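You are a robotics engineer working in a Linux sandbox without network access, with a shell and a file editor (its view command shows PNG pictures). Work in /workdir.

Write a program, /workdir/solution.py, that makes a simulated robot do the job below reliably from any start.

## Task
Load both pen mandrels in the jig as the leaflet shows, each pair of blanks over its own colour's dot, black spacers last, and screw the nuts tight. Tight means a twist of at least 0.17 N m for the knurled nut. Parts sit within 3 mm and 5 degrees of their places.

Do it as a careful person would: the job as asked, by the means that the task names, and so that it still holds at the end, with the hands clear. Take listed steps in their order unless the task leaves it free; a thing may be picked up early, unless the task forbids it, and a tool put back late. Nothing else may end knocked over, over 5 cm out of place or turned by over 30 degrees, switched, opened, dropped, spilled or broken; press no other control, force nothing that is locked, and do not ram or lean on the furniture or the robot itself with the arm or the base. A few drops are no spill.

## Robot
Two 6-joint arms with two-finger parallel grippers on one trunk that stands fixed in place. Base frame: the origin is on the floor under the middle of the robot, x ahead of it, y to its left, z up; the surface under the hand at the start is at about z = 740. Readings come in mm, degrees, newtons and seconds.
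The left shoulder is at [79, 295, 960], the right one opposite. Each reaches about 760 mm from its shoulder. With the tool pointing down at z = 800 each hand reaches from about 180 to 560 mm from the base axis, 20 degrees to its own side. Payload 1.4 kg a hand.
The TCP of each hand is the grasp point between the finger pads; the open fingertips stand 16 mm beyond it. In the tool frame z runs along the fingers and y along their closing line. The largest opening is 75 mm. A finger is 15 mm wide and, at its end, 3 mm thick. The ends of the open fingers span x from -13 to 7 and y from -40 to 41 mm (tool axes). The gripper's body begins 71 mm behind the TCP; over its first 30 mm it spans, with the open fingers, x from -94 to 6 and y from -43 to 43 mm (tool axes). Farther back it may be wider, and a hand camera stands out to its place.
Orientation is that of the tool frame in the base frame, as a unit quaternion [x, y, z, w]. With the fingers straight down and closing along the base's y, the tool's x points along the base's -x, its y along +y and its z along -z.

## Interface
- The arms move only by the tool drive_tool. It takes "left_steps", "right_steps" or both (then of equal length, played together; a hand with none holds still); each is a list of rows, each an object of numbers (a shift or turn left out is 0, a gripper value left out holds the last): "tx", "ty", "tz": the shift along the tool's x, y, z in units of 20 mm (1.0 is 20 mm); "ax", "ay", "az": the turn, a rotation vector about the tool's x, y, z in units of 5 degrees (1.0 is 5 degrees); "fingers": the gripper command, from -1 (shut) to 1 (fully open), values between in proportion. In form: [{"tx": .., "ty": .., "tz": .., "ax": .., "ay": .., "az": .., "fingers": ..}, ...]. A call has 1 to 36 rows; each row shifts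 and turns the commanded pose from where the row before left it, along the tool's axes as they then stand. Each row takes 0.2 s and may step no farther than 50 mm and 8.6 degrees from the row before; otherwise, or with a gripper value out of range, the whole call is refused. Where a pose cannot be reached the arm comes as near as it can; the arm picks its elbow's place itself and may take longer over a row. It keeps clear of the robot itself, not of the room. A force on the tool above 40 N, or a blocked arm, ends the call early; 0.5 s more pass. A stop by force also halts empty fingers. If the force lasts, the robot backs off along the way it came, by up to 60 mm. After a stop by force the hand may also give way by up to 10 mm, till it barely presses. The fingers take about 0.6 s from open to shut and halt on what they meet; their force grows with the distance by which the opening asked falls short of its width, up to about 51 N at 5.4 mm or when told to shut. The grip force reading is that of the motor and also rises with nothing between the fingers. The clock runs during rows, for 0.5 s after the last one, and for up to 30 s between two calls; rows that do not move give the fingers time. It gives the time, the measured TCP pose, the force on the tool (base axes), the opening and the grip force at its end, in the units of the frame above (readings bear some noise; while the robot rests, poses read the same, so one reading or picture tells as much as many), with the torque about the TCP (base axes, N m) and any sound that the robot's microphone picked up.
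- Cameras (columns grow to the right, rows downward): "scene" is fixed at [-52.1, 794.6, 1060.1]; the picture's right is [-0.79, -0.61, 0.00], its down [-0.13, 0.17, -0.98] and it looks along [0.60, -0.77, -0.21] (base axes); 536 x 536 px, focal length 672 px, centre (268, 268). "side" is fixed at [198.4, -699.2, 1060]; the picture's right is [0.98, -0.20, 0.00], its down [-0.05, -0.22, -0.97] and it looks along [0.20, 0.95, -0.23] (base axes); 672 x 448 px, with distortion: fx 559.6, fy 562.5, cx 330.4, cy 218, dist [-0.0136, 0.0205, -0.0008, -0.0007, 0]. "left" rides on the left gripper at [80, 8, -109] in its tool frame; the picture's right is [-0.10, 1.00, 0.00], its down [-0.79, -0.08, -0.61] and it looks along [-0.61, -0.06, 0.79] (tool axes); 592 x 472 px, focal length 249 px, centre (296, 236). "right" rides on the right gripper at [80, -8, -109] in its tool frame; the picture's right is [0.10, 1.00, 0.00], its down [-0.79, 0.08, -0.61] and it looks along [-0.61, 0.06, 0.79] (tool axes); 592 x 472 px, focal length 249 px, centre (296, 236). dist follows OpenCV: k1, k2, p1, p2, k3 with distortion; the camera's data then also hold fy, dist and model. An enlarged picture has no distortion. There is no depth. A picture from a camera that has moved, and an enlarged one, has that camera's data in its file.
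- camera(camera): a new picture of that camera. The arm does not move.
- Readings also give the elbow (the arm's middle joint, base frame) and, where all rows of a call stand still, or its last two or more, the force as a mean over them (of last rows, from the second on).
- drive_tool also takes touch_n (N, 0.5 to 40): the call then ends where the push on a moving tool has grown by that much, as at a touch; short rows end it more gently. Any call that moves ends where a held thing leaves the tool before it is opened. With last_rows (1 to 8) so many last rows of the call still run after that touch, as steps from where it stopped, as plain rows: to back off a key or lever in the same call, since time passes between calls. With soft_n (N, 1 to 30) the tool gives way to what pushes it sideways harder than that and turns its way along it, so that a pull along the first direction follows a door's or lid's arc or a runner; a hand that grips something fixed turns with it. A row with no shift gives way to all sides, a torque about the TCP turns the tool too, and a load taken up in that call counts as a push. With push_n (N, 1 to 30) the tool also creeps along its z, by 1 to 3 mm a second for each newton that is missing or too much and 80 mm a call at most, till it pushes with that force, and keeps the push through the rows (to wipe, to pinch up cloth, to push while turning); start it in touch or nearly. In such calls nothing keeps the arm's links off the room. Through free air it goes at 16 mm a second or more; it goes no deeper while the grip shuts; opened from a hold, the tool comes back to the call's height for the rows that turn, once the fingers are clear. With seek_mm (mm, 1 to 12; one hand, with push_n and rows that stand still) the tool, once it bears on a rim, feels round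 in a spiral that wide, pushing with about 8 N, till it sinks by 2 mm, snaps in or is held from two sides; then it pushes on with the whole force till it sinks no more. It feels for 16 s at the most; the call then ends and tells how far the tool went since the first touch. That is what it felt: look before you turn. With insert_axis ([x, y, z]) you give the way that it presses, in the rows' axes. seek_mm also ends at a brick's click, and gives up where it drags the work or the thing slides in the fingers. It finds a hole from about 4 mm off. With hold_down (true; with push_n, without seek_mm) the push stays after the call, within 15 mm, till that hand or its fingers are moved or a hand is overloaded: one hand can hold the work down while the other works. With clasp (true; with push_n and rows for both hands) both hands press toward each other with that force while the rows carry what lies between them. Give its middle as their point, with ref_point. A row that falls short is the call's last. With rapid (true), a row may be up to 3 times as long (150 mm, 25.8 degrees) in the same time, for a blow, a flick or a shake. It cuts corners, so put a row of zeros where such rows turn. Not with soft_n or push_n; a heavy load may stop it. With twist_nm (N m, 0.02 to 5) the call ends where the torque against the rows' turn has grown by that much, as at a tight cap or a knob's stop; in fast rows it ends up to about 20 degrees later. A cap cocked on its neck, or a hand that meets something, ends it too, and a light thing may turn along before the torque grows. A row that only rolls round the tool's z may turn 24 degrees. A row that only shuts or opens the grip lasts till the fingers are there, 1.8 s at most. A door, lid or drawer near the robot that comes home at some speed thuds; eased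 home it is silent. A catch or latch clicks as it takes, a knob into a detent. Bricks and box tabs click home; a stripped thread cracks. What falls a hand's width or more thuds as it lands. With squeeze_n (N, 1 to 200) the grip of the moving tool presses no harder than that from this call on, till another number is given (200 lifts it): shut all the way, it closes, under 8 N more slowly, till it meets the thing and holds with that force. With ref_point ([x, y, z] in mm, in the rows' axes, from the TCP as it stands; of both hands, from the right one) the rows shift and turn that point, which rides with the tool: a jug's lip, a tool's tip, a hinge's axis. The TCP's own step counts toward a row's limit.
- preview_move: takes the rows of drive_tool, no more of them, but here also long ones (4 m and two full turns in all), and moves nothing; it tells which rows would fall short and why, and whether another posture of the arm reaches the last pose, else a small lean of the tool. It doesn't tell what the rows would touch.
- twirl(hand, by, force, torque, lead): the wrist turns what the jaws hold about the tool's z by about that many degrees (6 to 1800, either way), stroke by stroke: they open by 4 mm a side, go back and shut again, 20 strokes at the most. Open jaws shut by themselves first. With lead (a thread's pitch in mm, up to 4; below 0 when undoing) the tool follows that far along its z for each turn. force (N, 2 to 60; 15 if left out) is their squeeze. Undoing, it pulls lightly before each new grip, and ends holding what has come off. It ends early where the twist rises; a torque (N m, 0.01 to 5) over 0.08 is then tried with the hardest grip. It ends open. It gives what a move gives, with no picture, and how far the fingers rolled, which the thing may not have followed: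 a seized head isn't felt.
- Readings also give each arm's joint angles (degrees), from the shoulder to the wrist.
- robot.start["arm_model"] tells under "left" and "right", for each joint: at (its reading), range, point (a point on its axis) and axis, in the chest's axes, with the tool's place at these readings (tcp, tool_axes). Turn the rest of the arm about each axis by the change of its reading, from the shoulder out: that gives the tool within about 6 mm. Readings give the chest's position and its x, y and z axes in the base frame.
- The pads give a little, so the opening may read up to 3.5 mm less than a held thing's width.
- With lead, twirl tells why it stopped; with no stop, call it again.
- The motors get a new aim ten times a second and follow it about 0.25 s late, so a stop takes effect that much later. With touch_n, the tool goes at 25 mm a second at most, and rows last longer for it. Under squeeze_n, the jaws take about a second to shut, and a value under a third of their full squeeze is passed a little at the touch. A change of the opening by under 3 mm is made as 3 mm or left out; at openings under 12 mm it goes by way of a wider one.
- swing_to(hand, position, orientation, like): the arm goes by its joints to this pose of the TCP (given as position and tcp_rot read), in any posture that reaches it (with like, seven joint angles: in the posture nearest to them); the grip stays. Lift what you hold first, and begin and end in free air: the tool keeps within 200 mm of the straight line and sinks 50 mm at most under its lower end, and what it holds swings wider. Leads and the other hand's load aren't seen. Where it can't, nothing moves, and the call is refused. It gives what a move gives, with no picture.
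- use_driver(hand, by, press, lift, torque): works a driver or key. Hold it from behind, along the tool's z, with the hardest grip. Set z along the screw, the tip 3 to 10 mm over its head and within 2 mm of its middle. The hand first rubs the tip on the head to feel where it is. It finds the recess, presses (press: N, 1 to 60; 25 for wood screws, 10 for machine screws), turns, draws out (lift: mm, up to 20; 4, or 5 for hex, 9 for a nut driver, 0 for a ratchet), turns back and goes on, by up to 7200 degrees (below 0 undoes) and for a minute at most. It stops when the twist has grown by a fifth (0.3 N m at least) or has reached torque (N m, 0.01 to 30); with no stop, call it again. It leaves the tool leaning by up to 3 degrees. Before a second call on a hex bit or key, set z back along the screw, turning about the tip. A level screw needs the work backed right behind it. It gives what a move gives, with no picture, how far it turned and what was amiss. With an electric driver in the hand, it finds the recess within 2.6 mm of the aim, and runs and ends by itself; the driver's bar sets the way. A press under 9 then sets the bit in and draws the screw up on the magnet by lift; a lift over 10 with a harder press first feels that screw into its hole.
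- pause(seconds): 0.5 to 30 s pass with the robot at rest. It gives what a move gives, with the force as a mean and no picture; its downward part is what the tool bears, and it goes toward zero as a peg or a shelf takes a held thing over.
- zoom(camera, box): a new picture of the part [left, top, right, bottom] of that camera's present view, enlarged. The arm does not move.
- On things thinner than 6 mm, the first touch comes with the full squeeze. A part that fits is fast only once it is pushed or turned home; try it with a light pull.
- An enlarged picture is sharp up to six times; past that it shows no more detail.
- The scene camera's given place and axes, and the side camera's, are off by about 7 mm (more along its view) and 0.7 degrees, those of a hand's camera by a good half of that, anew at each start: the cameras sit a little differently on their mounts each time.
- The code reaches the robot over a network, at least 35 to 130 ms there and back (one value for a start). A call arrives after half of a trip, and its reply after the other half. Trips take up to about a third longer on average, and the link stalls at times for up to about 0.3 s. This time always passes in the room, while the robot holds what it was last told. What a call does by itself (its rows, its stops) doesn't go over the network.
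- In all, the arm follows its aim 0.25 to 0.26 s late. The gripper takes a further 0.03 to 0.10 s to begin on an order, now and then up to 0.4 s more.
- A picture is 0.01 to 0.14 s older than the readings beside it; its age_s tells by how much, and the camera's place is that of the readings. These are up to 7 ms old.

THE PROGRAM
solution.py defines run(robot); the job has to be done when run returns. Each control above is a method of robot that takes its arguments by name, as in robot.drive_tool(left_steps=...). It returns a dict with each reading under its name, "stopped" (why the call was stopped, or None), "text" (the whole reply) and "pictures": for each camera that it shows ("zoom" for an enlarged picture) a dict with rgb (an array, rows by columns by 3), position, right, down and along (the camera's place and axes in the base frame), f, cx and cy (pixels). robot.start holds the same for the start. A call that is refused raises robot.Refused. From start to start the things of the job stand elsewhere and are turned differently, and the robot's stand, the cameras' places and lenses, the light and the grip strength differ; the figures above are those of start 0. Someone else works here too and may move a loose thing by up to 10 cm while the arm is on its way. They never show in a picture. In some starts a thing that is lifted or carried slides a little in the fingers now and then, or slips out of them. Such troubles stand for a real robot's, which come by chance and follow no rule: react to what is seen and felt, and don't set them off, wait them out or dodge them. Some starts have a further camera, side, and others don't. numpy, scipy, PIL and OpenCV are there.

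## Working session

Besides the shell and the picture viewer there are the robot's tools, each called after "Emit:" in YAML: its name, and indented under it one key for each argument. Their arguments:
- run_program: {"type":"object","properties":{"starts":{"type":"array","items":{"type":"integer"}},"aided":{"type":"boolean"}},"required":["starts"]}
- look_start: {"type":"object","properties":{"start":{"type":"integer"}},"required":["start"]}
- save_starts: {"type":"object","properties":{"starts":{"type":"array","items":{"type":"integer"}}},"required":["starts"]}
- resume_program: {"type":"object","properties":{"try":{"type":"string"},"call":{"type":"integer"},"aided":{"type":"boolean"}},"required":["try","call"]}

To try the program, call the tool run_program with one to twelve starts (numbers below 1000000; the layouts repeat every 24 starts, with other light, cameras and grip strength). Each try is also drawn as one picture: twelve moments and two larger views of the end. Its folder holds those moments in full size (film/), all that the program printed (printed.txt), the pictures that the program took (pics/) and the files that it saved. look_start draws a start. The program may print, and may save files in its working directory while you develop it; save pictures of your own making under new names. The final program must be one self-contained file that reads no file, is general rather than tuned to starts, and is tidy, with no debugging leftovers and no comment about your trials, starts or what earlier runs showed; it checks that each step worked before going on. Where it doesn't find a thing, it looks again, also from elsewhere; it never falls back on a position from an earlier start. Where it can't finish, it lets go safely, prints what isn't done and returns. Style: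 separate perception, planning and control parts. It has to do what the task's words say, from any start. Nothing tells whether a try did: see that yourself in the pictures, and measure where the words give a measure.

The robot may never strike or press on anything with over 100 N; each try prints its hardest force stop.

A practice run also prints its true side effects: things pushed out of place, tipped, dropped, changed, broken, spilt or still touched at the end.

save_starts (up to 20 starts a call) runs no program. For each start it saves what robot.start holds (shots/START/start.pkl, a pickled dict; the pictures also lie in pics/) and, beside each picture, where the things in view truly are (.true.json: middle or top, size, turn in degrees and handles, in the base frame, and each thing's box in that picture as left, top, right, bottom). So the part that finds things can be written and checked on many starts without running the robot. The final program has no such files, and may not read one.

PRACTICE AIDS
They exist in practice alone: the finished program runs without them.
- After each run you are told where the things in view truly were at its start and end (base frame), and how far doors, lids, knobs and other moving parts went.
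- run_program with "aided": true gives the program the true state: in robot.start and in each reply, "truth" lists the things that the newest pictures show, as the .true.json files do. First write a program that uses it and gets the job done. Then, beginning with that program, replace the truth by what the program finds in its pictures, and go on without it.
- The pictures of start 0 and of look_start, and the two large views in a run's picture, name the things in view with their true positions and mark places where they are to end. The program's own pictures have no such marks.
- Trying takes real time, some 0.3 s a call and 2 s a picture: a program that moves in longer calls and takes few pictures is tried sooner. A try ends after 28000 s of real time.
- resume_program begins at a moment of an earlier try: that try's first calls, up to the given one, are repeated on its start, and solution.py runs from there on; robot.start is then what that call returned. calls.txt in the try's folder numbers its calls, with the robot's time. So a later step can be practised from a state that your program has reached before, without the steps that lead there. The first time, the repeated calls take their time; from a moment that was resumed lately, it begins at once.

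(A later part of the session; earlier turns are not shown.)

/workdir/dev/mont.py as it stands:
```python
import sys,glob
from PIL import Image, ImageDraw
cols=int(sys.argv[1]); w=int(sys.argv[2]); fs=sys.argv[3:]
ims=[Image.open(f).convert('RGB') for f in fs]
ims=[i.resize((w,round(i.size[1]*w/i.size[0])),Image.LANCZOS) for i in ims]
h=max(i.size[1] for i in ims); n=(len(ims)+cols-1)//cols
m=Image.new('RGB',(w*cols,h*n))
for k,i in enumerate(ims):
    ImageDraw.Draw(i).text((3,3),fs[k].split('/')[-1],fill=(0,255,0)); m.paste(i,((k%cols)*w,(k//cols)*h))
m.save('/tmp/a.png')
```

Emit:
run_program:
  starts: [116,117,118,119,120,121,122,123,125,126,133,135]

```text
start 116: the program ran to its end; ended at 2106 s after 1130 calls; force stops 0; side effects: none; picture: runs/061_start116/film.png
truly, at the start (base frame, mm): pen mandrel middle [486.0, 200.0, 871.0], turned -90.0 degrees; steel bushing middle [368.0, 64.0, 745.0], turned -70.0 degrees; purple pen blank middle [478.0, 107.0, 765.0], turned -13.0 degrees; brass bushing middle [617.0, -140.0, 746.0], turned -170.0 degrees; purple pen blank middle [385.0, 143.0, 765.0], turned 156.0 degrees; steel bushing middle [381.0, -77.0, 745.0], turned 154.0 degrees; black spacer middle [469.0, -272.0, 748.0], turned 169.0 degrees; pen mandrel middle [554.0, 200.0, 871.0], turned -90.0 degrees; steel bushing middle [565.0, -179.0, 745.0], turned 151.0 degrees; yellow pen blank middle [332.0, -40.0, 765.0], turned 125.0 degrees; brass bushing middle [375.0, -184.0, 746.0], turned -180.0 degrees; yellow pen blank middle [365.0, -140.0, 765.0], turned -24.0 degrees; steel bushing middle [513.0, -211.0, 745.0], turned 64.0 degrees; black spacer middle [307.0, -224.0, 748.0], turned -108.0 degrees; knurled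 nut middle [299.0, -267.0, 745.0], turned -22.0 degrees; knurled nut middle [450.0, -181.0, 745.0], turned 8.0 degrees
truly, at the end (base frame, mm): pen mandrel middle [490.0, 5.0, 870.0], turned -93.0 degrees; steel bushing middle [490.0, 5.0, 829.0], turned -50.0 degrees; purple pen blank middle [490.0, 5.0, 922.0], turned -2.0 degrees; brass bushing middle [490.0, -105.0, 891.0], turned -176.0 degrees; purple pen blank middle [490.0, 5.0, 860.0], turned 179.0 degrees; steel bushing middle [490.0, -105.0, 952.0], turned 138.0 degrees; black spacer middle [490.0, -105.0, 966.0], turned -179.0 degrees; pen mandrel middle [490.0, -105.0, 871.0], turned -153.0 degrees; steel bushing middle [490.0, 5.0, 952.0], turned 155.0 degrees; yellow pen blank middle [490.0, -105.0, 860.0], turned 104.0 degrees; brass bushing middle [490.0, 5.0, 891.0], turned 144.0 degrees; yellow pen blank middle [490.0, -105.0, 922.0], turned -91.0 degrees; steel bushing middle [490.0, -105.0, 829.0], turned 83.0 degrees; black spacer middle [490.0, 5.0, 966.0], turned -83.0 degrees; knurled nut middle [490.0, 5.0, 979.0], turned 54.0 degrees; knurled nut middle [490.0, -105.0, 979.0], turned 27.0 degrees
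Both mandrels are loaded and their nuts are tight.
calls 1130 setbacks 2 t 2106 real 1394 [8, 8] [True, True]

start 117: the program ran to its end; ended at 2179 s after 1217 calls; force stops 0; side effects: none; picture: runs/061_start117/film.png
truly, at the start (base frame, mm): pen mandrel middle [436.0, 300.0, 871.0], turned -90.0 degrees; steel bushing middle [432.0, -157.0, 745.0], turned -42.0 degrees; purple pen blank middle [570.0, 11.0, 765.0], turned -150.0 degrees; brass bushing middle [360.0, -122.0, 746.0], turned 167.0 degrees; purple pen blank middle [571.0, 63.0, 765.0], turned -169.0 degrees; steel bushing middle [389.0, 236.0, 745.0], turned 164.0 degrees; black spacer middle [368.0, -50.0, 748.0], turned -149.0 degrees; pen mandrel middle [504.0, 300.0, 871.0], turned -90.0 degrees; steel bushing middle [488.0, -83.0, 745.0], turned 105.0 degrees; yellow pen blank middle [531.0, 71.0, 765.0], turned -141.0 degrees; brass bushing middle [331.0, 114.0, 746.0], turned -61.0 degrees; yellow pen blank middle [300.0, 33.0, 765.0], turned -54.0 degrees; steel bushing middle [545.0, -36.0, 745.0], turned 13.0 degrees; black spacer middle [272.0, -45.0, 748.0], turned -60.0 degrees; knurled nut middle [328.0, -165.0, 745.0], turned -24.0 degrees; knurled nut middle [223.0, -229.0, 745.0], turned 112.0 degrees
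truly, at the end (base frame, mm): pen mandrel middle [440.0, -5.0, 871.0], turned -149.0 degrees; steel bushing middle [440.0, -5.0, 829.0], turned -36.0 degrees; purple pen blank middle [440.0, 105.0, 860.0], turned 22.0 degrees; brass bushing middle [440.0, 105.0, 891.0], turned -174.0 degrees; purple pen blank middle [440.0, 105.0, 922.0], turned -87.0 degrees; steel bushing middle [440.0, 105.0, 829.0], turned 128.0 degrees; black spacer middle [368.0, -50.0, 748.0], turned -149.0 degrees; pen mandrel middle [440.0, 105.0, 871.0], turned -150.0 degrees; steel bushing middle [440.0, -5.0, 952.0], turned 117.0 degrees; yellow pen blank middle [440.0, -5.0, 922.0], turned 94.0 degrees; brass bushing middle [440.0, -5.0, 891.0], turned -67.0 degrees; yellow pen blank middle [440.0, -5.0, 860.0], turned 3.0 degrees; steel bushing middle [487.0, 92.0, 754.0], turned 48.0 degrees; black spacer middle [272.0, -45.0, 748.0], turned -60.0 degrees; knurled nut middle [328.0, -165.0, 745.0], turned -24.0 degrees; knurled nut middle [223.0, -229.0, 745.0], turned 112.0 degrees
The job is not done: no hand can get at the next part.
calls 1217 setbacks 5 t 2179 real 1521 [5, 6] [False, False]

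start 118: the program ran to its end; ended at 1776 s after 886 calls; force stops 0; side effects: none; picture: runs/061_start118/film.png
truly, at the start (base frame, mm): pen mandrel middle [436.0, 300.0, 871.0], turned -90.0 degrees; steel bushing middle [384.0, 160.0, 745.0], turned 86.0 degrees; purple pen blank middle [353.0, 199.0, 765.0], turned 104.0 degrees; brass bushing middle [322.0, -176.0, 746.0], turned -165.0 degrees; purple pen blank middle [344.0, -17.0, 765.0], turned -174.0 degrees; steel bushing middle [348.0, 113.0, 745.0], turned 66.0 degrees; black spacer middle [240.0, -229.0, 748.0], turned 12.0 degrees; pen mandrel middle [504.0, 300.0, 871.0], turned -90.0 degrees; steel bushing middle [429.0, 192.0, 745.0], turned 16.0 degrees; yellow pen blank middle [566.0, 41.0, 765.0], turned 124.0 degrees; brass bushing middle [381.0, -114.0, 746.0], turned -46.0 degrees; yellow pen blank middle [289.0, 247.0, 765.0], turned 23.0 degrees; steel bushing middle [255.0, -69.0, 745.0], turned 49.0 degrees; black spacer middle [527.0, 90.0, 748.0], turned -124.0 degrees; knurled nut middle [325.0, -85.0, 745.0], turned 171.0 degrees; knurled nut middle [442.0, -93.0, 745.0], turned 154.0 degrees
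truly, at the end (base frame, mm): pen mandrel middle [440.0, 105.0, 871.0], turned -94.0 degrees; steel bushing middle [440.0, -5.0, 952.0], turned 75.0 degrees; purple pen blank middle [440.0, 105.0, 922.0], turned 87.0 degrees; brass bushing middle [440.0, 105.0, 891.0], turned -143.0 degrees; purple pen blank middle [440.0, 105.0, 860.0], turned -91.0 degrees; steel bushing middle [440.0, 105.0, 829.0], turned 73.0 degrees; black spacer middle [440.0, -5.0, 966.0], turned 44.0 degrees; pen mandrel middle [440.0, -5.0, 870.0], turned -154.0 degrees; steel bushing middle [440.0, 105.0, 952.0], turned 0.0 degrees; yellow pen blank middle [440.0, -5.0, 922.0], turned -4.0 degrees; brass bushing middle [440.0, -5.0, 891.0], turned -43.0 degrees; yellow pen blank middle [440.0, -5.0, 860.0], turned 86.0 degrees; steel bushing middle [440.0, -5.0, 829.0], turned 64.0 degrees; black spacer middle [440.0, 105.0, 966.0], turned -58.0 degrees; knurled nut middle [440.0, 105.0, 979.0], turned -141.0 degrees; knurled nut middle [440.0, -5.0, 979.0], turned 169.0 degrees
Both mandrels are loaded and their nuts are tight.
calls 886 setbacks 0 t 1776 real 1217 [8, 8] [True, True]

start 119: the program ran to its end; ended at 2100 s after 1118 calls; force stops 0; side effects: none; picture: runs/061_start119/film.png
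truly, at the start (base frame, mm): pen mandrel middle [536.0, 300.0, 871.0], turned -90.0 degrees; steel bushing middle [663.0, -193.0, 745.0], turned -109.0 degrees; purple pen blank middle [561.0, 207.0, 765.0], turned 54.0 degrees; brass bushing middle [389.0, 72.0, 746.0], turned 102.0 degrees; purple pen blank middle [689.0, 116.0, 765.0], turned 57.0 degrees; steel bushing middle [637.0, 99.0, 745.0], turned -63.0 degrees; black spacer middle [464.0, -76.0, 748.0], turned -164.0 degrees; pen mandrel middle [604.0, 300.0, 871.0], turned -90.0 degrees; steel bushing middle [370.0, -109.0, 745.0], turned -176.0 degrees; yellow pen blank middle [445.0, 243.0, 765.0], turned 129.0 degrees; brass bushing middle [423.0, 103.0, 746.0], turned -171.0 degrees; yellow pen blank middle [730.0, 327.0, 765.0], turned 57.0 degrees; steel bushing middle [515.0, -114.0, 745.0], turned -80.0 degrees; black spacer middle [611.0, -63.0, 748.0], turned 12.0 degrees; knurled nut middle [546.0, -232.0, 745.0], turned 117.0 degrees; knurled nut middle [349.0, -19.0, 745.0], turned -94.0 degrees
truly, at the end (base frame, mm): pen mandrel middle [540.0, 105.0, 870.0], turned -94.0 degrees; steel bushing middle [540.0, 105.0, 952.0], turned -50.0 degrees; purple pen blank middle [540.0, 105.0, 860.0], turned 87.0 degrees; brass bushing middle [540.0, 105.0, 891.0], turned 117.0 degrees; purple pen blank middle [540.0, 105.0, 922.0], turned 87.0 degrees; black spacer middle [540.0, 105.0, 966.0], turned -141.0 degrees; pen mandrel middle [540.0, -5.0, 871.0], turned -154.0 degrees; steel bushing middle [540.0, -5.0, 829.0], turned -174.0 degrees; yellow pen blank middle [540.0, -5.0, 922.0], turned -178.0 degrees; brass bushing middle [540.0, -5.0, 891.0], turned -175.0 degrees; yellow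 pen blank middle [540.0, -5.0, 860.0], turned 92.0 degrees; steel bushing middle [540.0, -5.0, 952.0], turned -73.0 degrees; black spacer middle [540.0, -5.0, 966.0], turned 3.0 degrees; knurled nut middle [540.0, -5.0, 979.0], turned 119.0 degrees; knurled nut middle [540.0, 105.0, 979.0], turned -83.0 degrees; wooden apple middle [400.0, 660.0, 769.0], turned 90.0 degrees
Both mandrels are loaded and their nuts are tight.
calls 1118 setbacks 0 t 2100 real 1426 [8, 8] [True, True]

start 120: the program ran to its end; ended at 1656 s after 848 calls; force stops 0; side effects: none; picture: runs/061_start120/film.png
truly, at the start (base frame, mm): pen mandrel middle [486.0, 350.0, 871.0], turned -90.0 degrees; steel bushing middle [390.0, 17.0, 745.0], turned -148.0 degrees; purple pen blank middle [404.0, 116.0, 765.0], turned -113.0 degrees; brass bushing middle [403.0, -38.0, 746.0], turned -87.0 degrees; purple pen blank middle [300.0, 341.0, 765.0], turned -142.0 degrees; steel bushing middle [318.0, -14.0, 745.0], turned 45.0 degrees; black spacer middle [289.0, -52.0, 748.0], turned -99.0 degrees; pen mandrel middle [554.0, 350.0, 871.0], turned -90.0 degrees; steel bushing middle [366.0, -24.0, 745.0], turned 74.0 degrees; yellow pen blank middle [395.0, 262.0, 765.0], turned 150.0 degrees; brass bushing middle [395.0, 177.0, 746.0], turned -77.0 degrees; yellow pen blank middle [338.0, 39.0, 765.0], turned -7.0 degrees; steel bushing middle [334.0, 80.0, 745.0], turned -108.0 degrees; black spacer middle [454.0, -39.0, 748.0], turned -95.0 degrees; knurled nut middle [298.0, -175.0, 745.0], turned 119.0 degrees; knurled nut middle [407.0, -80.0, 745.0], turned -141.0 degrees
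truly, at the end (base frame, mm): pen mandrel middle [490.0, 45.0, 870.0], turned -153.0 degrees; steel bushing middle [490.0, 155.0, 952.0], turned -141.0 degrees; purple pen blank middle [490.0, 155.0, 860.0], turned -94.0 degrees; brass bushing middle [490.0, 155.0, 891.0], turned -53.0 degrees; purple pen blank middle [490.0, 155.0, 922.0], turned -94.0 degrees; steel bushing middle [490.0, 45.0, 952.0], turned 61.0 degrees; black spacer middle [490.0, 45.0, 966.0], turned -75.0 degrees; pen mandrel middle [490.0, 155.0, 870.0], turned -93.0 degrees; steel bushing middle [490.0, 45.0, 829.0], turned 69.0 degrees; yellow pen blank middle [490.0, 45.0, 860.0], turned 90.0 degrees; brass bushing middle [490.0, 45.0, 891.0], turned -94.0 degrees; yellow pen blank middle [490.0, 45.0, 922.0], turned 88.0 degrees; steel bushing middle [490.0, 155.0, 829.0], turned -73.0 degrees; black spacer middle [490.0, 155.0, 966.0], turned -103.0 degrees; knurled nut middle [490.0, 45.0, 979.0], turned 141.0 degrees; knurled nut middle [490.0, 155.0, 979.0], turned -110.0 degrees
Both mandrels are loaded and their nuts are tight.
calls 848 setbacks 0 t 1656 real 1229 [8, 8] [True, True]

start 121: the program ran to its end; ended at 1862 s after 925 calls; force stops 0; side effects: none; picture: runs/061_start121/film.png
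truly, at the start (base frame, mm): pen mandrel middle [486.0, 250.0, 871.0], turned -90.0 degrees; steel bushing middle [405.0, -113.0, 745.0], turned -97.0 degrees; purple pen blank middle [593.0, 15.0, 765.0], turned -11.0 degrees; brass bushing middle [404.0, -44.0, 746.0], turned -16.0 degrees; purple pen blank middle [385.0, 221.0, 765.0], turned -44.0 degrees; steel bushing middle [393.0, 95.0, 745.0], turned 90.0 degrees; black spacer middle [444.0, -259.0, 748.0], turned 51.0 degrees; pen mandrel middle [554.0, 250.0, 871.0], turned -90.0 degrees; steel bushing middle [303.0, -62.0, 745.0], turned -12.0 degrees; yellow pen blank middle [444.0, -153.0, 765.0], turned 100.0 degrees; brass bushing middle [344.0, -154.0, 746.0], turned -153.0 degrees; yellow pen blank middle [405.0, 56.0, 765.0], turned -41.0 degrees; steel bushing middle [578.0, -23.0, 745.0], turned -145.0 degrees; black spacer middle [386.0, -186.0, 748.0], turned 126.0 degrees; knurled nut middle [435.0, -208.0, 745.0], turned -114.0 degrees; knurled nut middle [281.0, -286.0, 745.0], turned 158.0 degrees
truly, at the end (base frame, mm): pen mandrel middle [490.0, 55.0, 871.0], turned -94.0 degrees; steel bushing middle [490.0, 55.0, 829.0], turned -81.0 degrees; purple pen blank middle [490.0, 55.0, 922.0], turned -3.0 degrees; brass bushing middle [490.0, -55.0, 891.0], turned -34.0 degrees; purple pen blank middle [490.0, 55.0, 860.0], turned -10.0 degrees; steel bushing middle [490.0, 55.0, 952.0], turned 64.0 degrees; black spacer middle [490.0, 55.0, 966.0], turned 63.0 degrees; pen mandrel middle [490.0, -55.0, 870.0], turned -154.0 degrees; steel bushing middle [490.0, -55.0, 829.0], turned -36.0 degrees; yellow pen blank middle [490.0, -55.0, 922.0], turned 88.0 degrees; brass bushing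 middle [490.0, 56.0, 891.0], turned -132.0 degrees; yellow pen blank middle [490.0, -55.0, 860.0], turned -89.0 degrees; steel bushing middle [490.0, -55.0, 952.0], turned 160.0 degrees; black spacer middle [490.0, -55.0, 966.0], turned 127.0 degrees; knurled nut middle [490.0, -55.0, 979.0], turned -92.0 degrees; knurled nut middle [490.0, 55.0, 979.0], turned -167.0 degrees
Both mandrels are loaded and their nuts are tight.
calls 925 setbacks 0 t 1862 real 1268 [8, 8] [True, True]

start 122: the program ran to its end; ended at 1983 s after 976 calls; force stops 0; side effects: none; picture: runs/061_start122/film.png
truly, at the start (base frame, mm): pen mandrel middle [436.0, 250.0, 871.0], turned -90.0 degrees; steel bushing middle [307.0, -233.0, 745.0], turned -101.0 degrees; purple pen blank middle [306.0, 4.0, 765.0], turned -99.0 degrees; brass bushing middle [552.0, 95.0, 746.0], turned -155.0 degrees; purple pen blank middle [369.0, 164.0, 765.0], turned -127.0 degrees; steel bushing middle [313.0, 54.0, 745.0], turned 170.0 degrees; black spacer middle [245.0, -203.0, 748.0], turned 44.0 degrees; pen mandrel middle [504.0, 250.0, 871.0], turned -90.0 degrees; steel bushing middle [597.0, -10.0, 745.0], turned 73.0 degrees; yellow pen blank middle [236.0, 223.0, 765.0], turned 7.0 degrees; brass bushing middle [429.0, -140.0, 746.0], turned -136.0 degrees; yellow pen blank middle [295.0, 164.0, 765.0], turned 106.0 degrees; steel bushing middle [523.0, -44.0, 745.0], turned 120.0 degrees; black spacer middle [351.0, -213.0, 748.0], turned 166.0 degrees; knurled nut middle [308.0, -171.0, 745.0], turned -172.0 degrees; knurled nut middle [560.0, -227.0, 745.0], turned -99.0 degrees
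truly, at the end (base frame, mm): pen mandrel middle [440.0, -55.0, 871.0], turned -154.0 degrees; steel bushing middle [440.0, 55.0, 829.0], turned -64.0 degrees; purple pen blank middle [440.0, 55.0, 922.0], turned -3.0 degrees; brass bushing middle [440.0, -55.0, 891.0], turned -122.0 degrees; purple pen blank middle [440.0, 55.0, 860.0], turned -93.0 degrees; steel bushing middle [440.0, -55.0, 829.0], turned 162.0 degrees; black spacer middle [440.0, -55.0, 966.0], turned 79.0 degrees; pen mandrel middle [440.0, 55.0, 870.0], turned -154.0 degrees; steel bushing middle [440.0, -55.0, 952.0], turned 49.0 degrees; yellow pen blank middle [440.0, -55.0, 860.0], turned -89.0 degrees; brass bushing middle [440.0, 55.0, 891.0], turned -124.0 degrees; yellow pen blank middle [440.0, -55.0, 922.0], turned 1.0 degrees; steel bushing middle [440.0, 55.0, 952.0], turned 50.0 degrees; black spacer middle [440.0, 55.0, 966.0], turned 150.0 degrees; knurled nut middle [440.0, 55.0, 979.0], turned -132.0 degrees; knurled nut middle [440.0, -55.0, 979.0], turned -68.0 degrees
Both mandrels are loaded and their nuts are tight.
calls 976 setbacks 1 t 1983 real 1379 [8, 8] [True, True]

start 123: the program ran to its end; ended at 2020 s after 1064 calls; force stops 0; side effects: none; picture: runs/061_start123/film.png
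truly, at the start (base frame, mm): pen mandrel middle [486.0, 200.0, 871.0], turned -90.0 degrees; steel bushing middle [608.0, -274.0, 745.0], turned 39.0 degrees; purple pen blank middle [623.0, 215.0, 765.0], turned -19.0 degrees; brass bushing middle [594.0, 17.0, 746.0], turned -144.0 degrees; purple pen blank middle [522.0, 104.0, 765.0], turned -113.0 degrees; steel bushing middle [398.0, -51.0, 745.0], turned 32.0 degrees; black spacer middle [369.0, -306.0, 748.0], turned -65.0 degrees; pen mandrel middle [554.0, 200.0, 871.0], turned -90.0 degrees; steel bushing middle [634.0, 51.0, 745.0], turned -38.0 degrees; yellow pen blank middle [390.0, -99.0, 765.0], turned 171.0 degrees; brass bushing middle [276.0, -91.0, 746.0], turned -77.0 degrees; yellow pen blank middle [316.0, 188.0, 765.0], turned 6.0 degrees; steel bushing middle [441.0, -264.0, 745.0], turned 129.0 degrees; black spacer middle [569.0, -230.0, 748.0], turned 178.0 degrees; knurled nut middle [306.0, -233.0, 745.0], turned 23.0 degrees; knurled nut middle [422.0, -214.0, 745.0], turned 133.0 degrees
truly, at the end (base frame, mm): pen mandrel middle [490.0, 5.0, 871.0], turned -93.0 degrees; steel bushing middle [490.0, -105.0, 952.0], turned 46.0 degrees; purple pen blank middle [490.0, 5.0, 922.0], turned -5.0 degrees; brass bushing middle [490.0, -105.0, 891.0], turned -160.0 degrees; purple pen blank middle [490.0, 5.0, 860.0], turned -90.0 degrees; steel bushing middle [490.0, 5.0, 829.0], turned 47.0 degrees; black spacer middle [490.0, 5.0, 966.0], turned -47.0 degrees; pen mandrel middle [490.0, -105.0, 871.0], turned -154.0 degrees; steel bushing middle [490.0, 5.0, 952.0], turned -61.0 degrees; yellow pen blank middle [490.0, -105.0, 860.0], turned -180.0 degrees; brass bushing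 middle [490.0, 5.0, 891.0], turned -53.0 degrees; yellow pen blank middle [490.0, -105.0, 922.0], turned -93.0 degrees; steel bushing middle [490.0, -105.0, 829.0], turned 140.0 degrees; black spacer middle [490.0, -105.0, 966.0], turned -172.0 degrees; knurled nut middle [490.0, 5.0, 979.0], turned 36.0 degrees; knurled nut middle [490.0, -105.0, 979.0], turned 132.0 degrees
Both mandrels are loaded and their nuts are tight.
calls 1064 setbacks 0 t 2020 real 1399 [8, 8] [True, True]

start 125: the program ran to its end; ended at 1980 s after 1006 calls; force stops 0; side effects: none; picture: runs/061_start125/film.png
truly, at the start (base frame, mm): pen mandrel middle [486.0, 200.0, 871.0], turned -90.0 degrees; steel bushing middle [592.0, -183.0, 745.0], turned -151.0 degrees; purple pen blank middle [324.0, -73.0, 765.0], turned 102.0 degrees; brass bushing middle [387.0, -93.0, 746.0], turned -80.0 degrees; purple pen blank middle [413.0, 134.0, 765.0], turned 61.0 degrees; steel bushing middle [573.0, 30.0, 745.0], turned 22.0 degrees; black spacer middle [336.0, -294.0, 748.0], turned 31.0 degrees; pen mandrel middle [554.0, 200.0, 871.0], turned -90.0 degrees; steel bushing middle [399.0, 22.0, 745.0], turned -27.0 degrees; yellow pen blank middle [325.0, 201.0, 765.0], turned 143.0 degrees; brass bushing middle [366.0, -39.0, 746.0], turned -163.0 degrees; yellow pen blank middle [547.0, 278.0, 765.0], turned 120.0 degrees; steel bushing middle [470.0, -206.0, 745.0], turned 174.0 degrees; black spacer middle [294.0, -115.0, 748.0], turned 64.0 degrees; knurled nut middle [427.0, -306.0, 745.0], turned -51.0 degrees; knurled nut middle [584.0, -109.0, 745.0], turned 103.0 degrees
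truly, at the end (base frame, mm): pen mandrel middle [490.0, 5.0, 870.0], turned -93.0 degrees; steel bushing middle [490.0, -105.0, 952.0], turned -147.0 degrees; purple pen blank middle [490.0, 5.0, 922.0], turned 179.0 degrees; brass bushing middle [490.0, -105.0, 891.0], turned -118.0 degrees; purple pen blank middle [490.0, 5.0, 860.0], turned 88.0 degrees; steel bushing middle [490.0, 5.0, 952.0], turned 45.0 degrees; black spacer middle [490.0, -105.0, 966.0], turned 83.0 degrees; pen mandrel middle [490.0, -105.0, 870.0], turned -154.0 degrees; steel bushing middle [490.0, 5.0, 829.0], turned -6.0 degrees; yellow pen blank middle [490.0, -105.0, 860.0], turned 90.0 degrees; brass bushing middle [490.0, 5.0, 891.0], turned -144.0 degrees; yellow pen blank middle [490.0, -105.0, 922.0], turned -94.0 degrees; black spacer middle [490.0, 5.0, 966.0], turned 76.0 degrees; knurled nut middle [490.0, -105.0, 979.0], turned -20.0 degrees; knurled nut middle [490.0, 5.0, 979.0], turned 46.0 degrees; wooden apple middle [350.0, 560.0, 769.0], turned 90.0 degrees
Both mandrels are loaded and their nuts are tight.
calls 1006 setbacks 1 t 1980 real 1391 [8, 8] [True, True]

start 126: the program ran to its end; ended at 2019 s after 1095 calls; force stops 0; side effects: none; picture: runs/061_start126/film.png
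truly, at the start (base frame, mm): pen mandrel middle [486.0, 200.0, 871.0], turned -90.0 degrees; steel bushing middle [524.0, 82.0, 745.0], turned 88.0 degrees; purple pen blank middle [477.0, 96.0, 765.0], turned 114.0 degrees; brass bushing middle [502.0, -295.0, 746.0], turned -108.0 degrees; purple pen blank middle [567.0, 129.0, 765.0], turned 46.0 degrees; steel bushing middle [618.0, -116.0, 745.0], turned 176.0 degrees; black spacer middle [363.0, -209.0, 748.0], turned 107.0 degrees; pen mandrel middle [554.0, 200.0, 871.0], turned -90.0 degrees; steel bushing middle [648.0, -231.0, 745.0], turned 158.0 degrees; yellow pen blank middle [297.0, -7.0, 765.0], turned -131.0 degrees; brass bushing middle [576.0, -170.0, 746.0], turned -72.0 degrees; yellow pen blank middle [423.0, 245.0, 765.0], turned -94.0 degrees; steel bushing middle [417.0, -174.0, 745.0], turned -51.0 degrees; black spacer middle [584.0, -41.0, 748.0], turned 139.0 degrees; knurled nut middle [362.0, -141.0, 745.0], turned 120.0 degrees; knurled nut middle [394.0, -55.0, 745.0], turned 96.0 degrees
truly, at the end (base frame, mm): pen mandrel middle [490.0, 5.0, 871.0], turned -94.0 degrees; steel bushing middle [490.0, 5.0, 952.0], turned 73.0 degrees; purple pen blank middle [490.0, 5.0, 860.0], turned 97.0 degrees; brass bushing middle [490.0, -105.0, 891.0], turned -96.0 degrees; purple pen blank middle [490.0, 5.0, 922.0], turned 92.0 degrees; steel bushing middle [490.0, 5.0, 829.0], turned 169.0 degrees; black spacer middle [490.0, 5.0, 966.0], turned 125.0 degrees; pen mandrel middle [490.0, -105.0, 871.0], turned -153.0 degrees; steel bushing middle [490.0, -105.0, 952.0], turned 173.0 degrees; yellow pen blank middle [490.0, -105.0, 860.0], turned -177.0 degrees; brass bushing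 middle [490.0, 5.0, 891.0], turned -78.0 degrees; yellow pen blank middle [490.0, -105.0, 922.0], turned -1.0 degrees; steel bushing middle [490.0, -105.0, 829.0], turned -56.0 degrees; black spacer middle [490.0, -105.0, 966.0], turned 95.0 degrees; knurled nut middle [490.0, -105.0, 979.0], turned 117.0 degrees; knurled nut middle [490.0, 5.0, 979.0], turned 92.0 degrees
Both mandrels are loaded and their nuts are tight.
calls 1095 setbacks 0 t 2019 real 1343 [8, 8] [True, True]

start 133: the program ran to its end; ended at 1964 s after 1042 calls; force stops 0; side effects: none; picture: runs/061_start133/film.png
truly, at the start (base frame, mm): pen mandrel middle [436.0, 300.0, 871.0], turned -90.0 degrees; steel bushing middle [566.0, -8.0, 745.0], turned 2.0 degrees; purple pen blank middle [285.0, 242.0, 765.0], turned -133.0 degrees; brass bushing middle [355.0, -44.0, 746.0], turned -125.0 degrees; purple pen blank middle [230.0, 118.0, 765.0], turned 77.0 degrees; steel bushing middle [507.0, 19.0, 745.0], turned -53.0 degrees; black spacer middle [380.0, -225.0, 748.0], turned -82.0 degrees; pen mandrel middle [504.0, 300.0, 871.0], turned -90.0 degrees; steel bushing middle [302.0, -51.0, 745.0], turned -30.0 degrees; yellow pen blank middle [409.0, 191.0, 765.0], turned -66.0 degrees; brass bushing middle [289.0, 48.0, 746.0], turned 29.0 degrees; yellow pen blank middle [463.0, 211.0, 765.0], turned -138.0 degrees; steel bushing middle [416.0, -73.0, 745.0], turned -161.0 degrees; black spacer middle [338.0, 98.0, 748.0], turned 34.0 degrees; knurled nut middle [267.0, 2.0, 745.0], turned -86.0 degrees; knurled nut middle [605.0, -70.0, 745.0], turned -130.0 degrees
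truly, at the end (base frame, mm): pen mandrel middle [440.0, -5.0, 870.0], turned -154.0 degrees; steel bushing middle [440.0, 105.0, 952.0], turned 25.0 degrees; purple pen blank middle [440.0, 105.0, 860.0], turned -90.0 degrees; brass bushing middle [440.0, -5.0, 891.0], turned -132.0 degrees; purple pen blank middle [440.0, 105.0, 922.0], turned 176.0 degrees; steel bushing middle [440.0, 105.0, 829.0], turned -107.0 degrees; black spacer middle [440.0, -5.0, 966.0], turned -62.0 degrees; pen mandrel middle [440.0, 105.0, 870.0], turned -94.0 degrees; steel bushing middle [440.0, -5.0, 829.0], turned -24.0 degrees; yellow pen blank middle [440.0, -5.0, 860.0], turned -2.0 degrees; brass bushing middle [440.0, 105.0, 891.0], turned 64.0 degrees; yellow pen blank middle [440.0, -5.0, 922.0], turned -92.0 degrees; steel bushing middle [440.0, -5.0, 952.0], turned -168.0 degrees; black spacer middle [440.0, 105.0, 966.0], turned 33.0 degrees; knurled nut middle [440.0, 105.0, 979.0], turned -43.0 degrees; knurled nut middle [440.0, -5.0, 979.0], turned -125.0 degrees
Both mandrels are loaded and their nuts are tight.
calls 1042 setbacks 0 t 1964 real 1377 [8, 8] [True, True]

start 135: the program ran to its end; ended at 1861 s after 976 calls; force stops 0; side effects: none; picture: runs/061_start135/film.png
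truly, at the start (base frame, mm): pen mandrel middle [436.0, 250.0, 871.0], turned -90.0 degrees; steel bushing middle [551.0, -278.0, 745.0], turned 105.0 degrees; purple pen blank middle [264.0, 226.0, 765.0], turned -60.0 degrees; brass bushing middle [588.0, 13.0, 746.0], turned 3.0 degrees; purple pen blank middle [421.0, 145.0, 765.0], turned -94.0 degrees; steel bushing middle [547.0, -233.0, 745.0], turned 108.0 degrees; black spacer middle [329.0, -251.0, 748.0], turned -16.0 degrees; pen mandrel middle [504.0, 250.0, 871.0], turned -90.0 degrees; steel bushing middle [228.0, -139.0, 745.0], turned 75.0 degrees; yellow pen blank middle [273.0, 149.0, 765.0], turned 177.0 degrees; brass bushing middle [291.0, -165.0, 746.0], turned -71.0 degrees; yellow pen blank middle [253.0, 18.0, 765.0], turned 53.0 degrees; steel bushing middle [558.0, -42.0, 745.0], turned 118.0 degrees; black spacer middle [305.0, -68.0, 748.0], turned 45.0 degrees; knurled nut middle [290.0, -122.0, 745.0], turned -35.0 degrees; knurled nut middle [549.0, 38.0, 745.0], turned 98.0 degrees
truly, at the end (base frame, mm): pen mandrel middle [440.0, -55.0, 871.0], turned -154.0 degrees; steel bushing middle [440.0, -55.0, 829.0], turned 143.0 degrees; purple pen blank middle [440.0, 55.0, 922.0], turned -3.0 degrees; brass bushing middle [440.0, -55.0, 891.0], turned 20.0 degrees; purple pen blank middle [440.0, 55.0, 860.0], turned -94.0 degrees; steel bushing middle [440.0, 55.0, 829.0], turned 127.0 degrees; black spacer middle [440.0, -55.0, 966.0], turned -41.0 degrees; pen mandrel middle [440.0, 55.0, 871.0], turned -154.0 degrees; steel bushing middle [440.0, 55.0, 952.0], turned 118.0 degrees; yellow pen blank middle [440.0, -55.0, 860.0], turned 93.0 degrees; brass bushing middle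 [440.0, 55.0, 891.0], turned -48.0 degrees; yellow pen blank middle [440.0, -55.0, 922.0], turned -91.0 degrees; steel bushing middle [440.0, -55.0, 952.0], turned 90.0 degrees; black spacer middle [440.0, 55.0, 966.0], turned 64.0 degrees; knurled nut middle [440.0, 55.0, 979.0], turned -1.0 degrees; knurled nut middle [440.0, -55.0, 979.0], turned 111.0 degrees
Both mandrels are loaded and their nuts are tight.
calls 976 setbacks 0 t 1861 real 1270 [8, 8] [True, True]
```

```bash
cd /workdir; grep -B6 -A3 -E 'Trying|^   !' runs/061_start117/detail.txt | cut -c1-200; tail -8 runs/061_start117/detail.txt | cut -c1-200; python3 dev/mont.py 3 536 runs/061_start117/setback*.png runs/061_start117/end.png
```

```text
   apart 0.9
   lowered 38 of 44 [-1.3 -0.1 -1.4]
   seated 0.59 [-1.59  0.45 -0.  ] yaw 10
  > steel [550. -41.] r tilt 45 lean 0.0 askew 0.0 az 50.0 50.0 cost 6.1 purple call 529 see 149 t 922
   pick [-0.21  0.09  0.86]
   load [0.  0.1 0.2] [ 0. -0.  0.] 0.67
   !1 deliver thread_part engage carry travel follow glide glide drive send call 543 see 152 gap [32.8, 0.2]
Setback: the right arm was stopped: stopped in row 14 (right hand): the held thing left the tool; the commanded pose is now the measured one.
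   review 32 [('steel', array([495.,  88., 754.]), False, 0, 0.84)] []
  > steel [495.  88.] l tilt 15 lean -20 askew 0.0 az 310.0 320.0 cost 26.4 [330.  60.] call 750 see 631 t 1304
   !2 take take take come_from_above look call 758 see 632 gap [25.0, 12.4]
Setback: the steel is not seen where it should be.
   review 22 [('steel', array([495.,  87., 754.]), False, 0, 0.83)] []
  > steel [495.  87.] l tilt 15 lean -20 askew 0.0 az 310.0 320.0 cost 29.5 [330.  60.] call 925 see 1075 t 1625
   !3 take take take come_from_above look call 933 see 1076 gap [25.2, 12.4]
Setback: the steel is not seen where it should be.
   review 26 [('steel', array([494.,  87., 754.]), False, 0, 0.9)] []
  > steel [494.  87.] l tilt 15 lean -20 askew 0.0 az 310.0 320.0 cost 36.5 [330.  60.] call 1114 see 1510 t 1975
   !4 take take take come_from_above look call 1118 see 1511 gap [25.2, 12.4]
Setback: the steel is not seen where it should be.
   review 14 [('steel', array([494.,  88., 754.]), False, 0, 0.81)] []
   !5  call 1213 see 1757 gap [37.2, 12.4]
The job is not done: no hand can get at the next part.
The purple side still lacks: steel, spacer, nut.
The yellow side still lacks: spacer, nut.
   !4 take take take come_from_above look call 1118 see 1511 gap [25.2, 12.4]
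Setback: the steel is not seen where it should be.
   review 14 [('steel', array([494.,  88., 754.]), False, 0, 0.81)] []
   !5  call 1213 see 1757 gap [37.2, 12.4]
The job is not done: no hand can get at the next part.
The purple side still lacks: steel, spacer, nut.
The yellow side still lacks: spacer, nut.
calls 1217 setbacks 5 t 2179 real 1521 [5, 6] [False, False]
```

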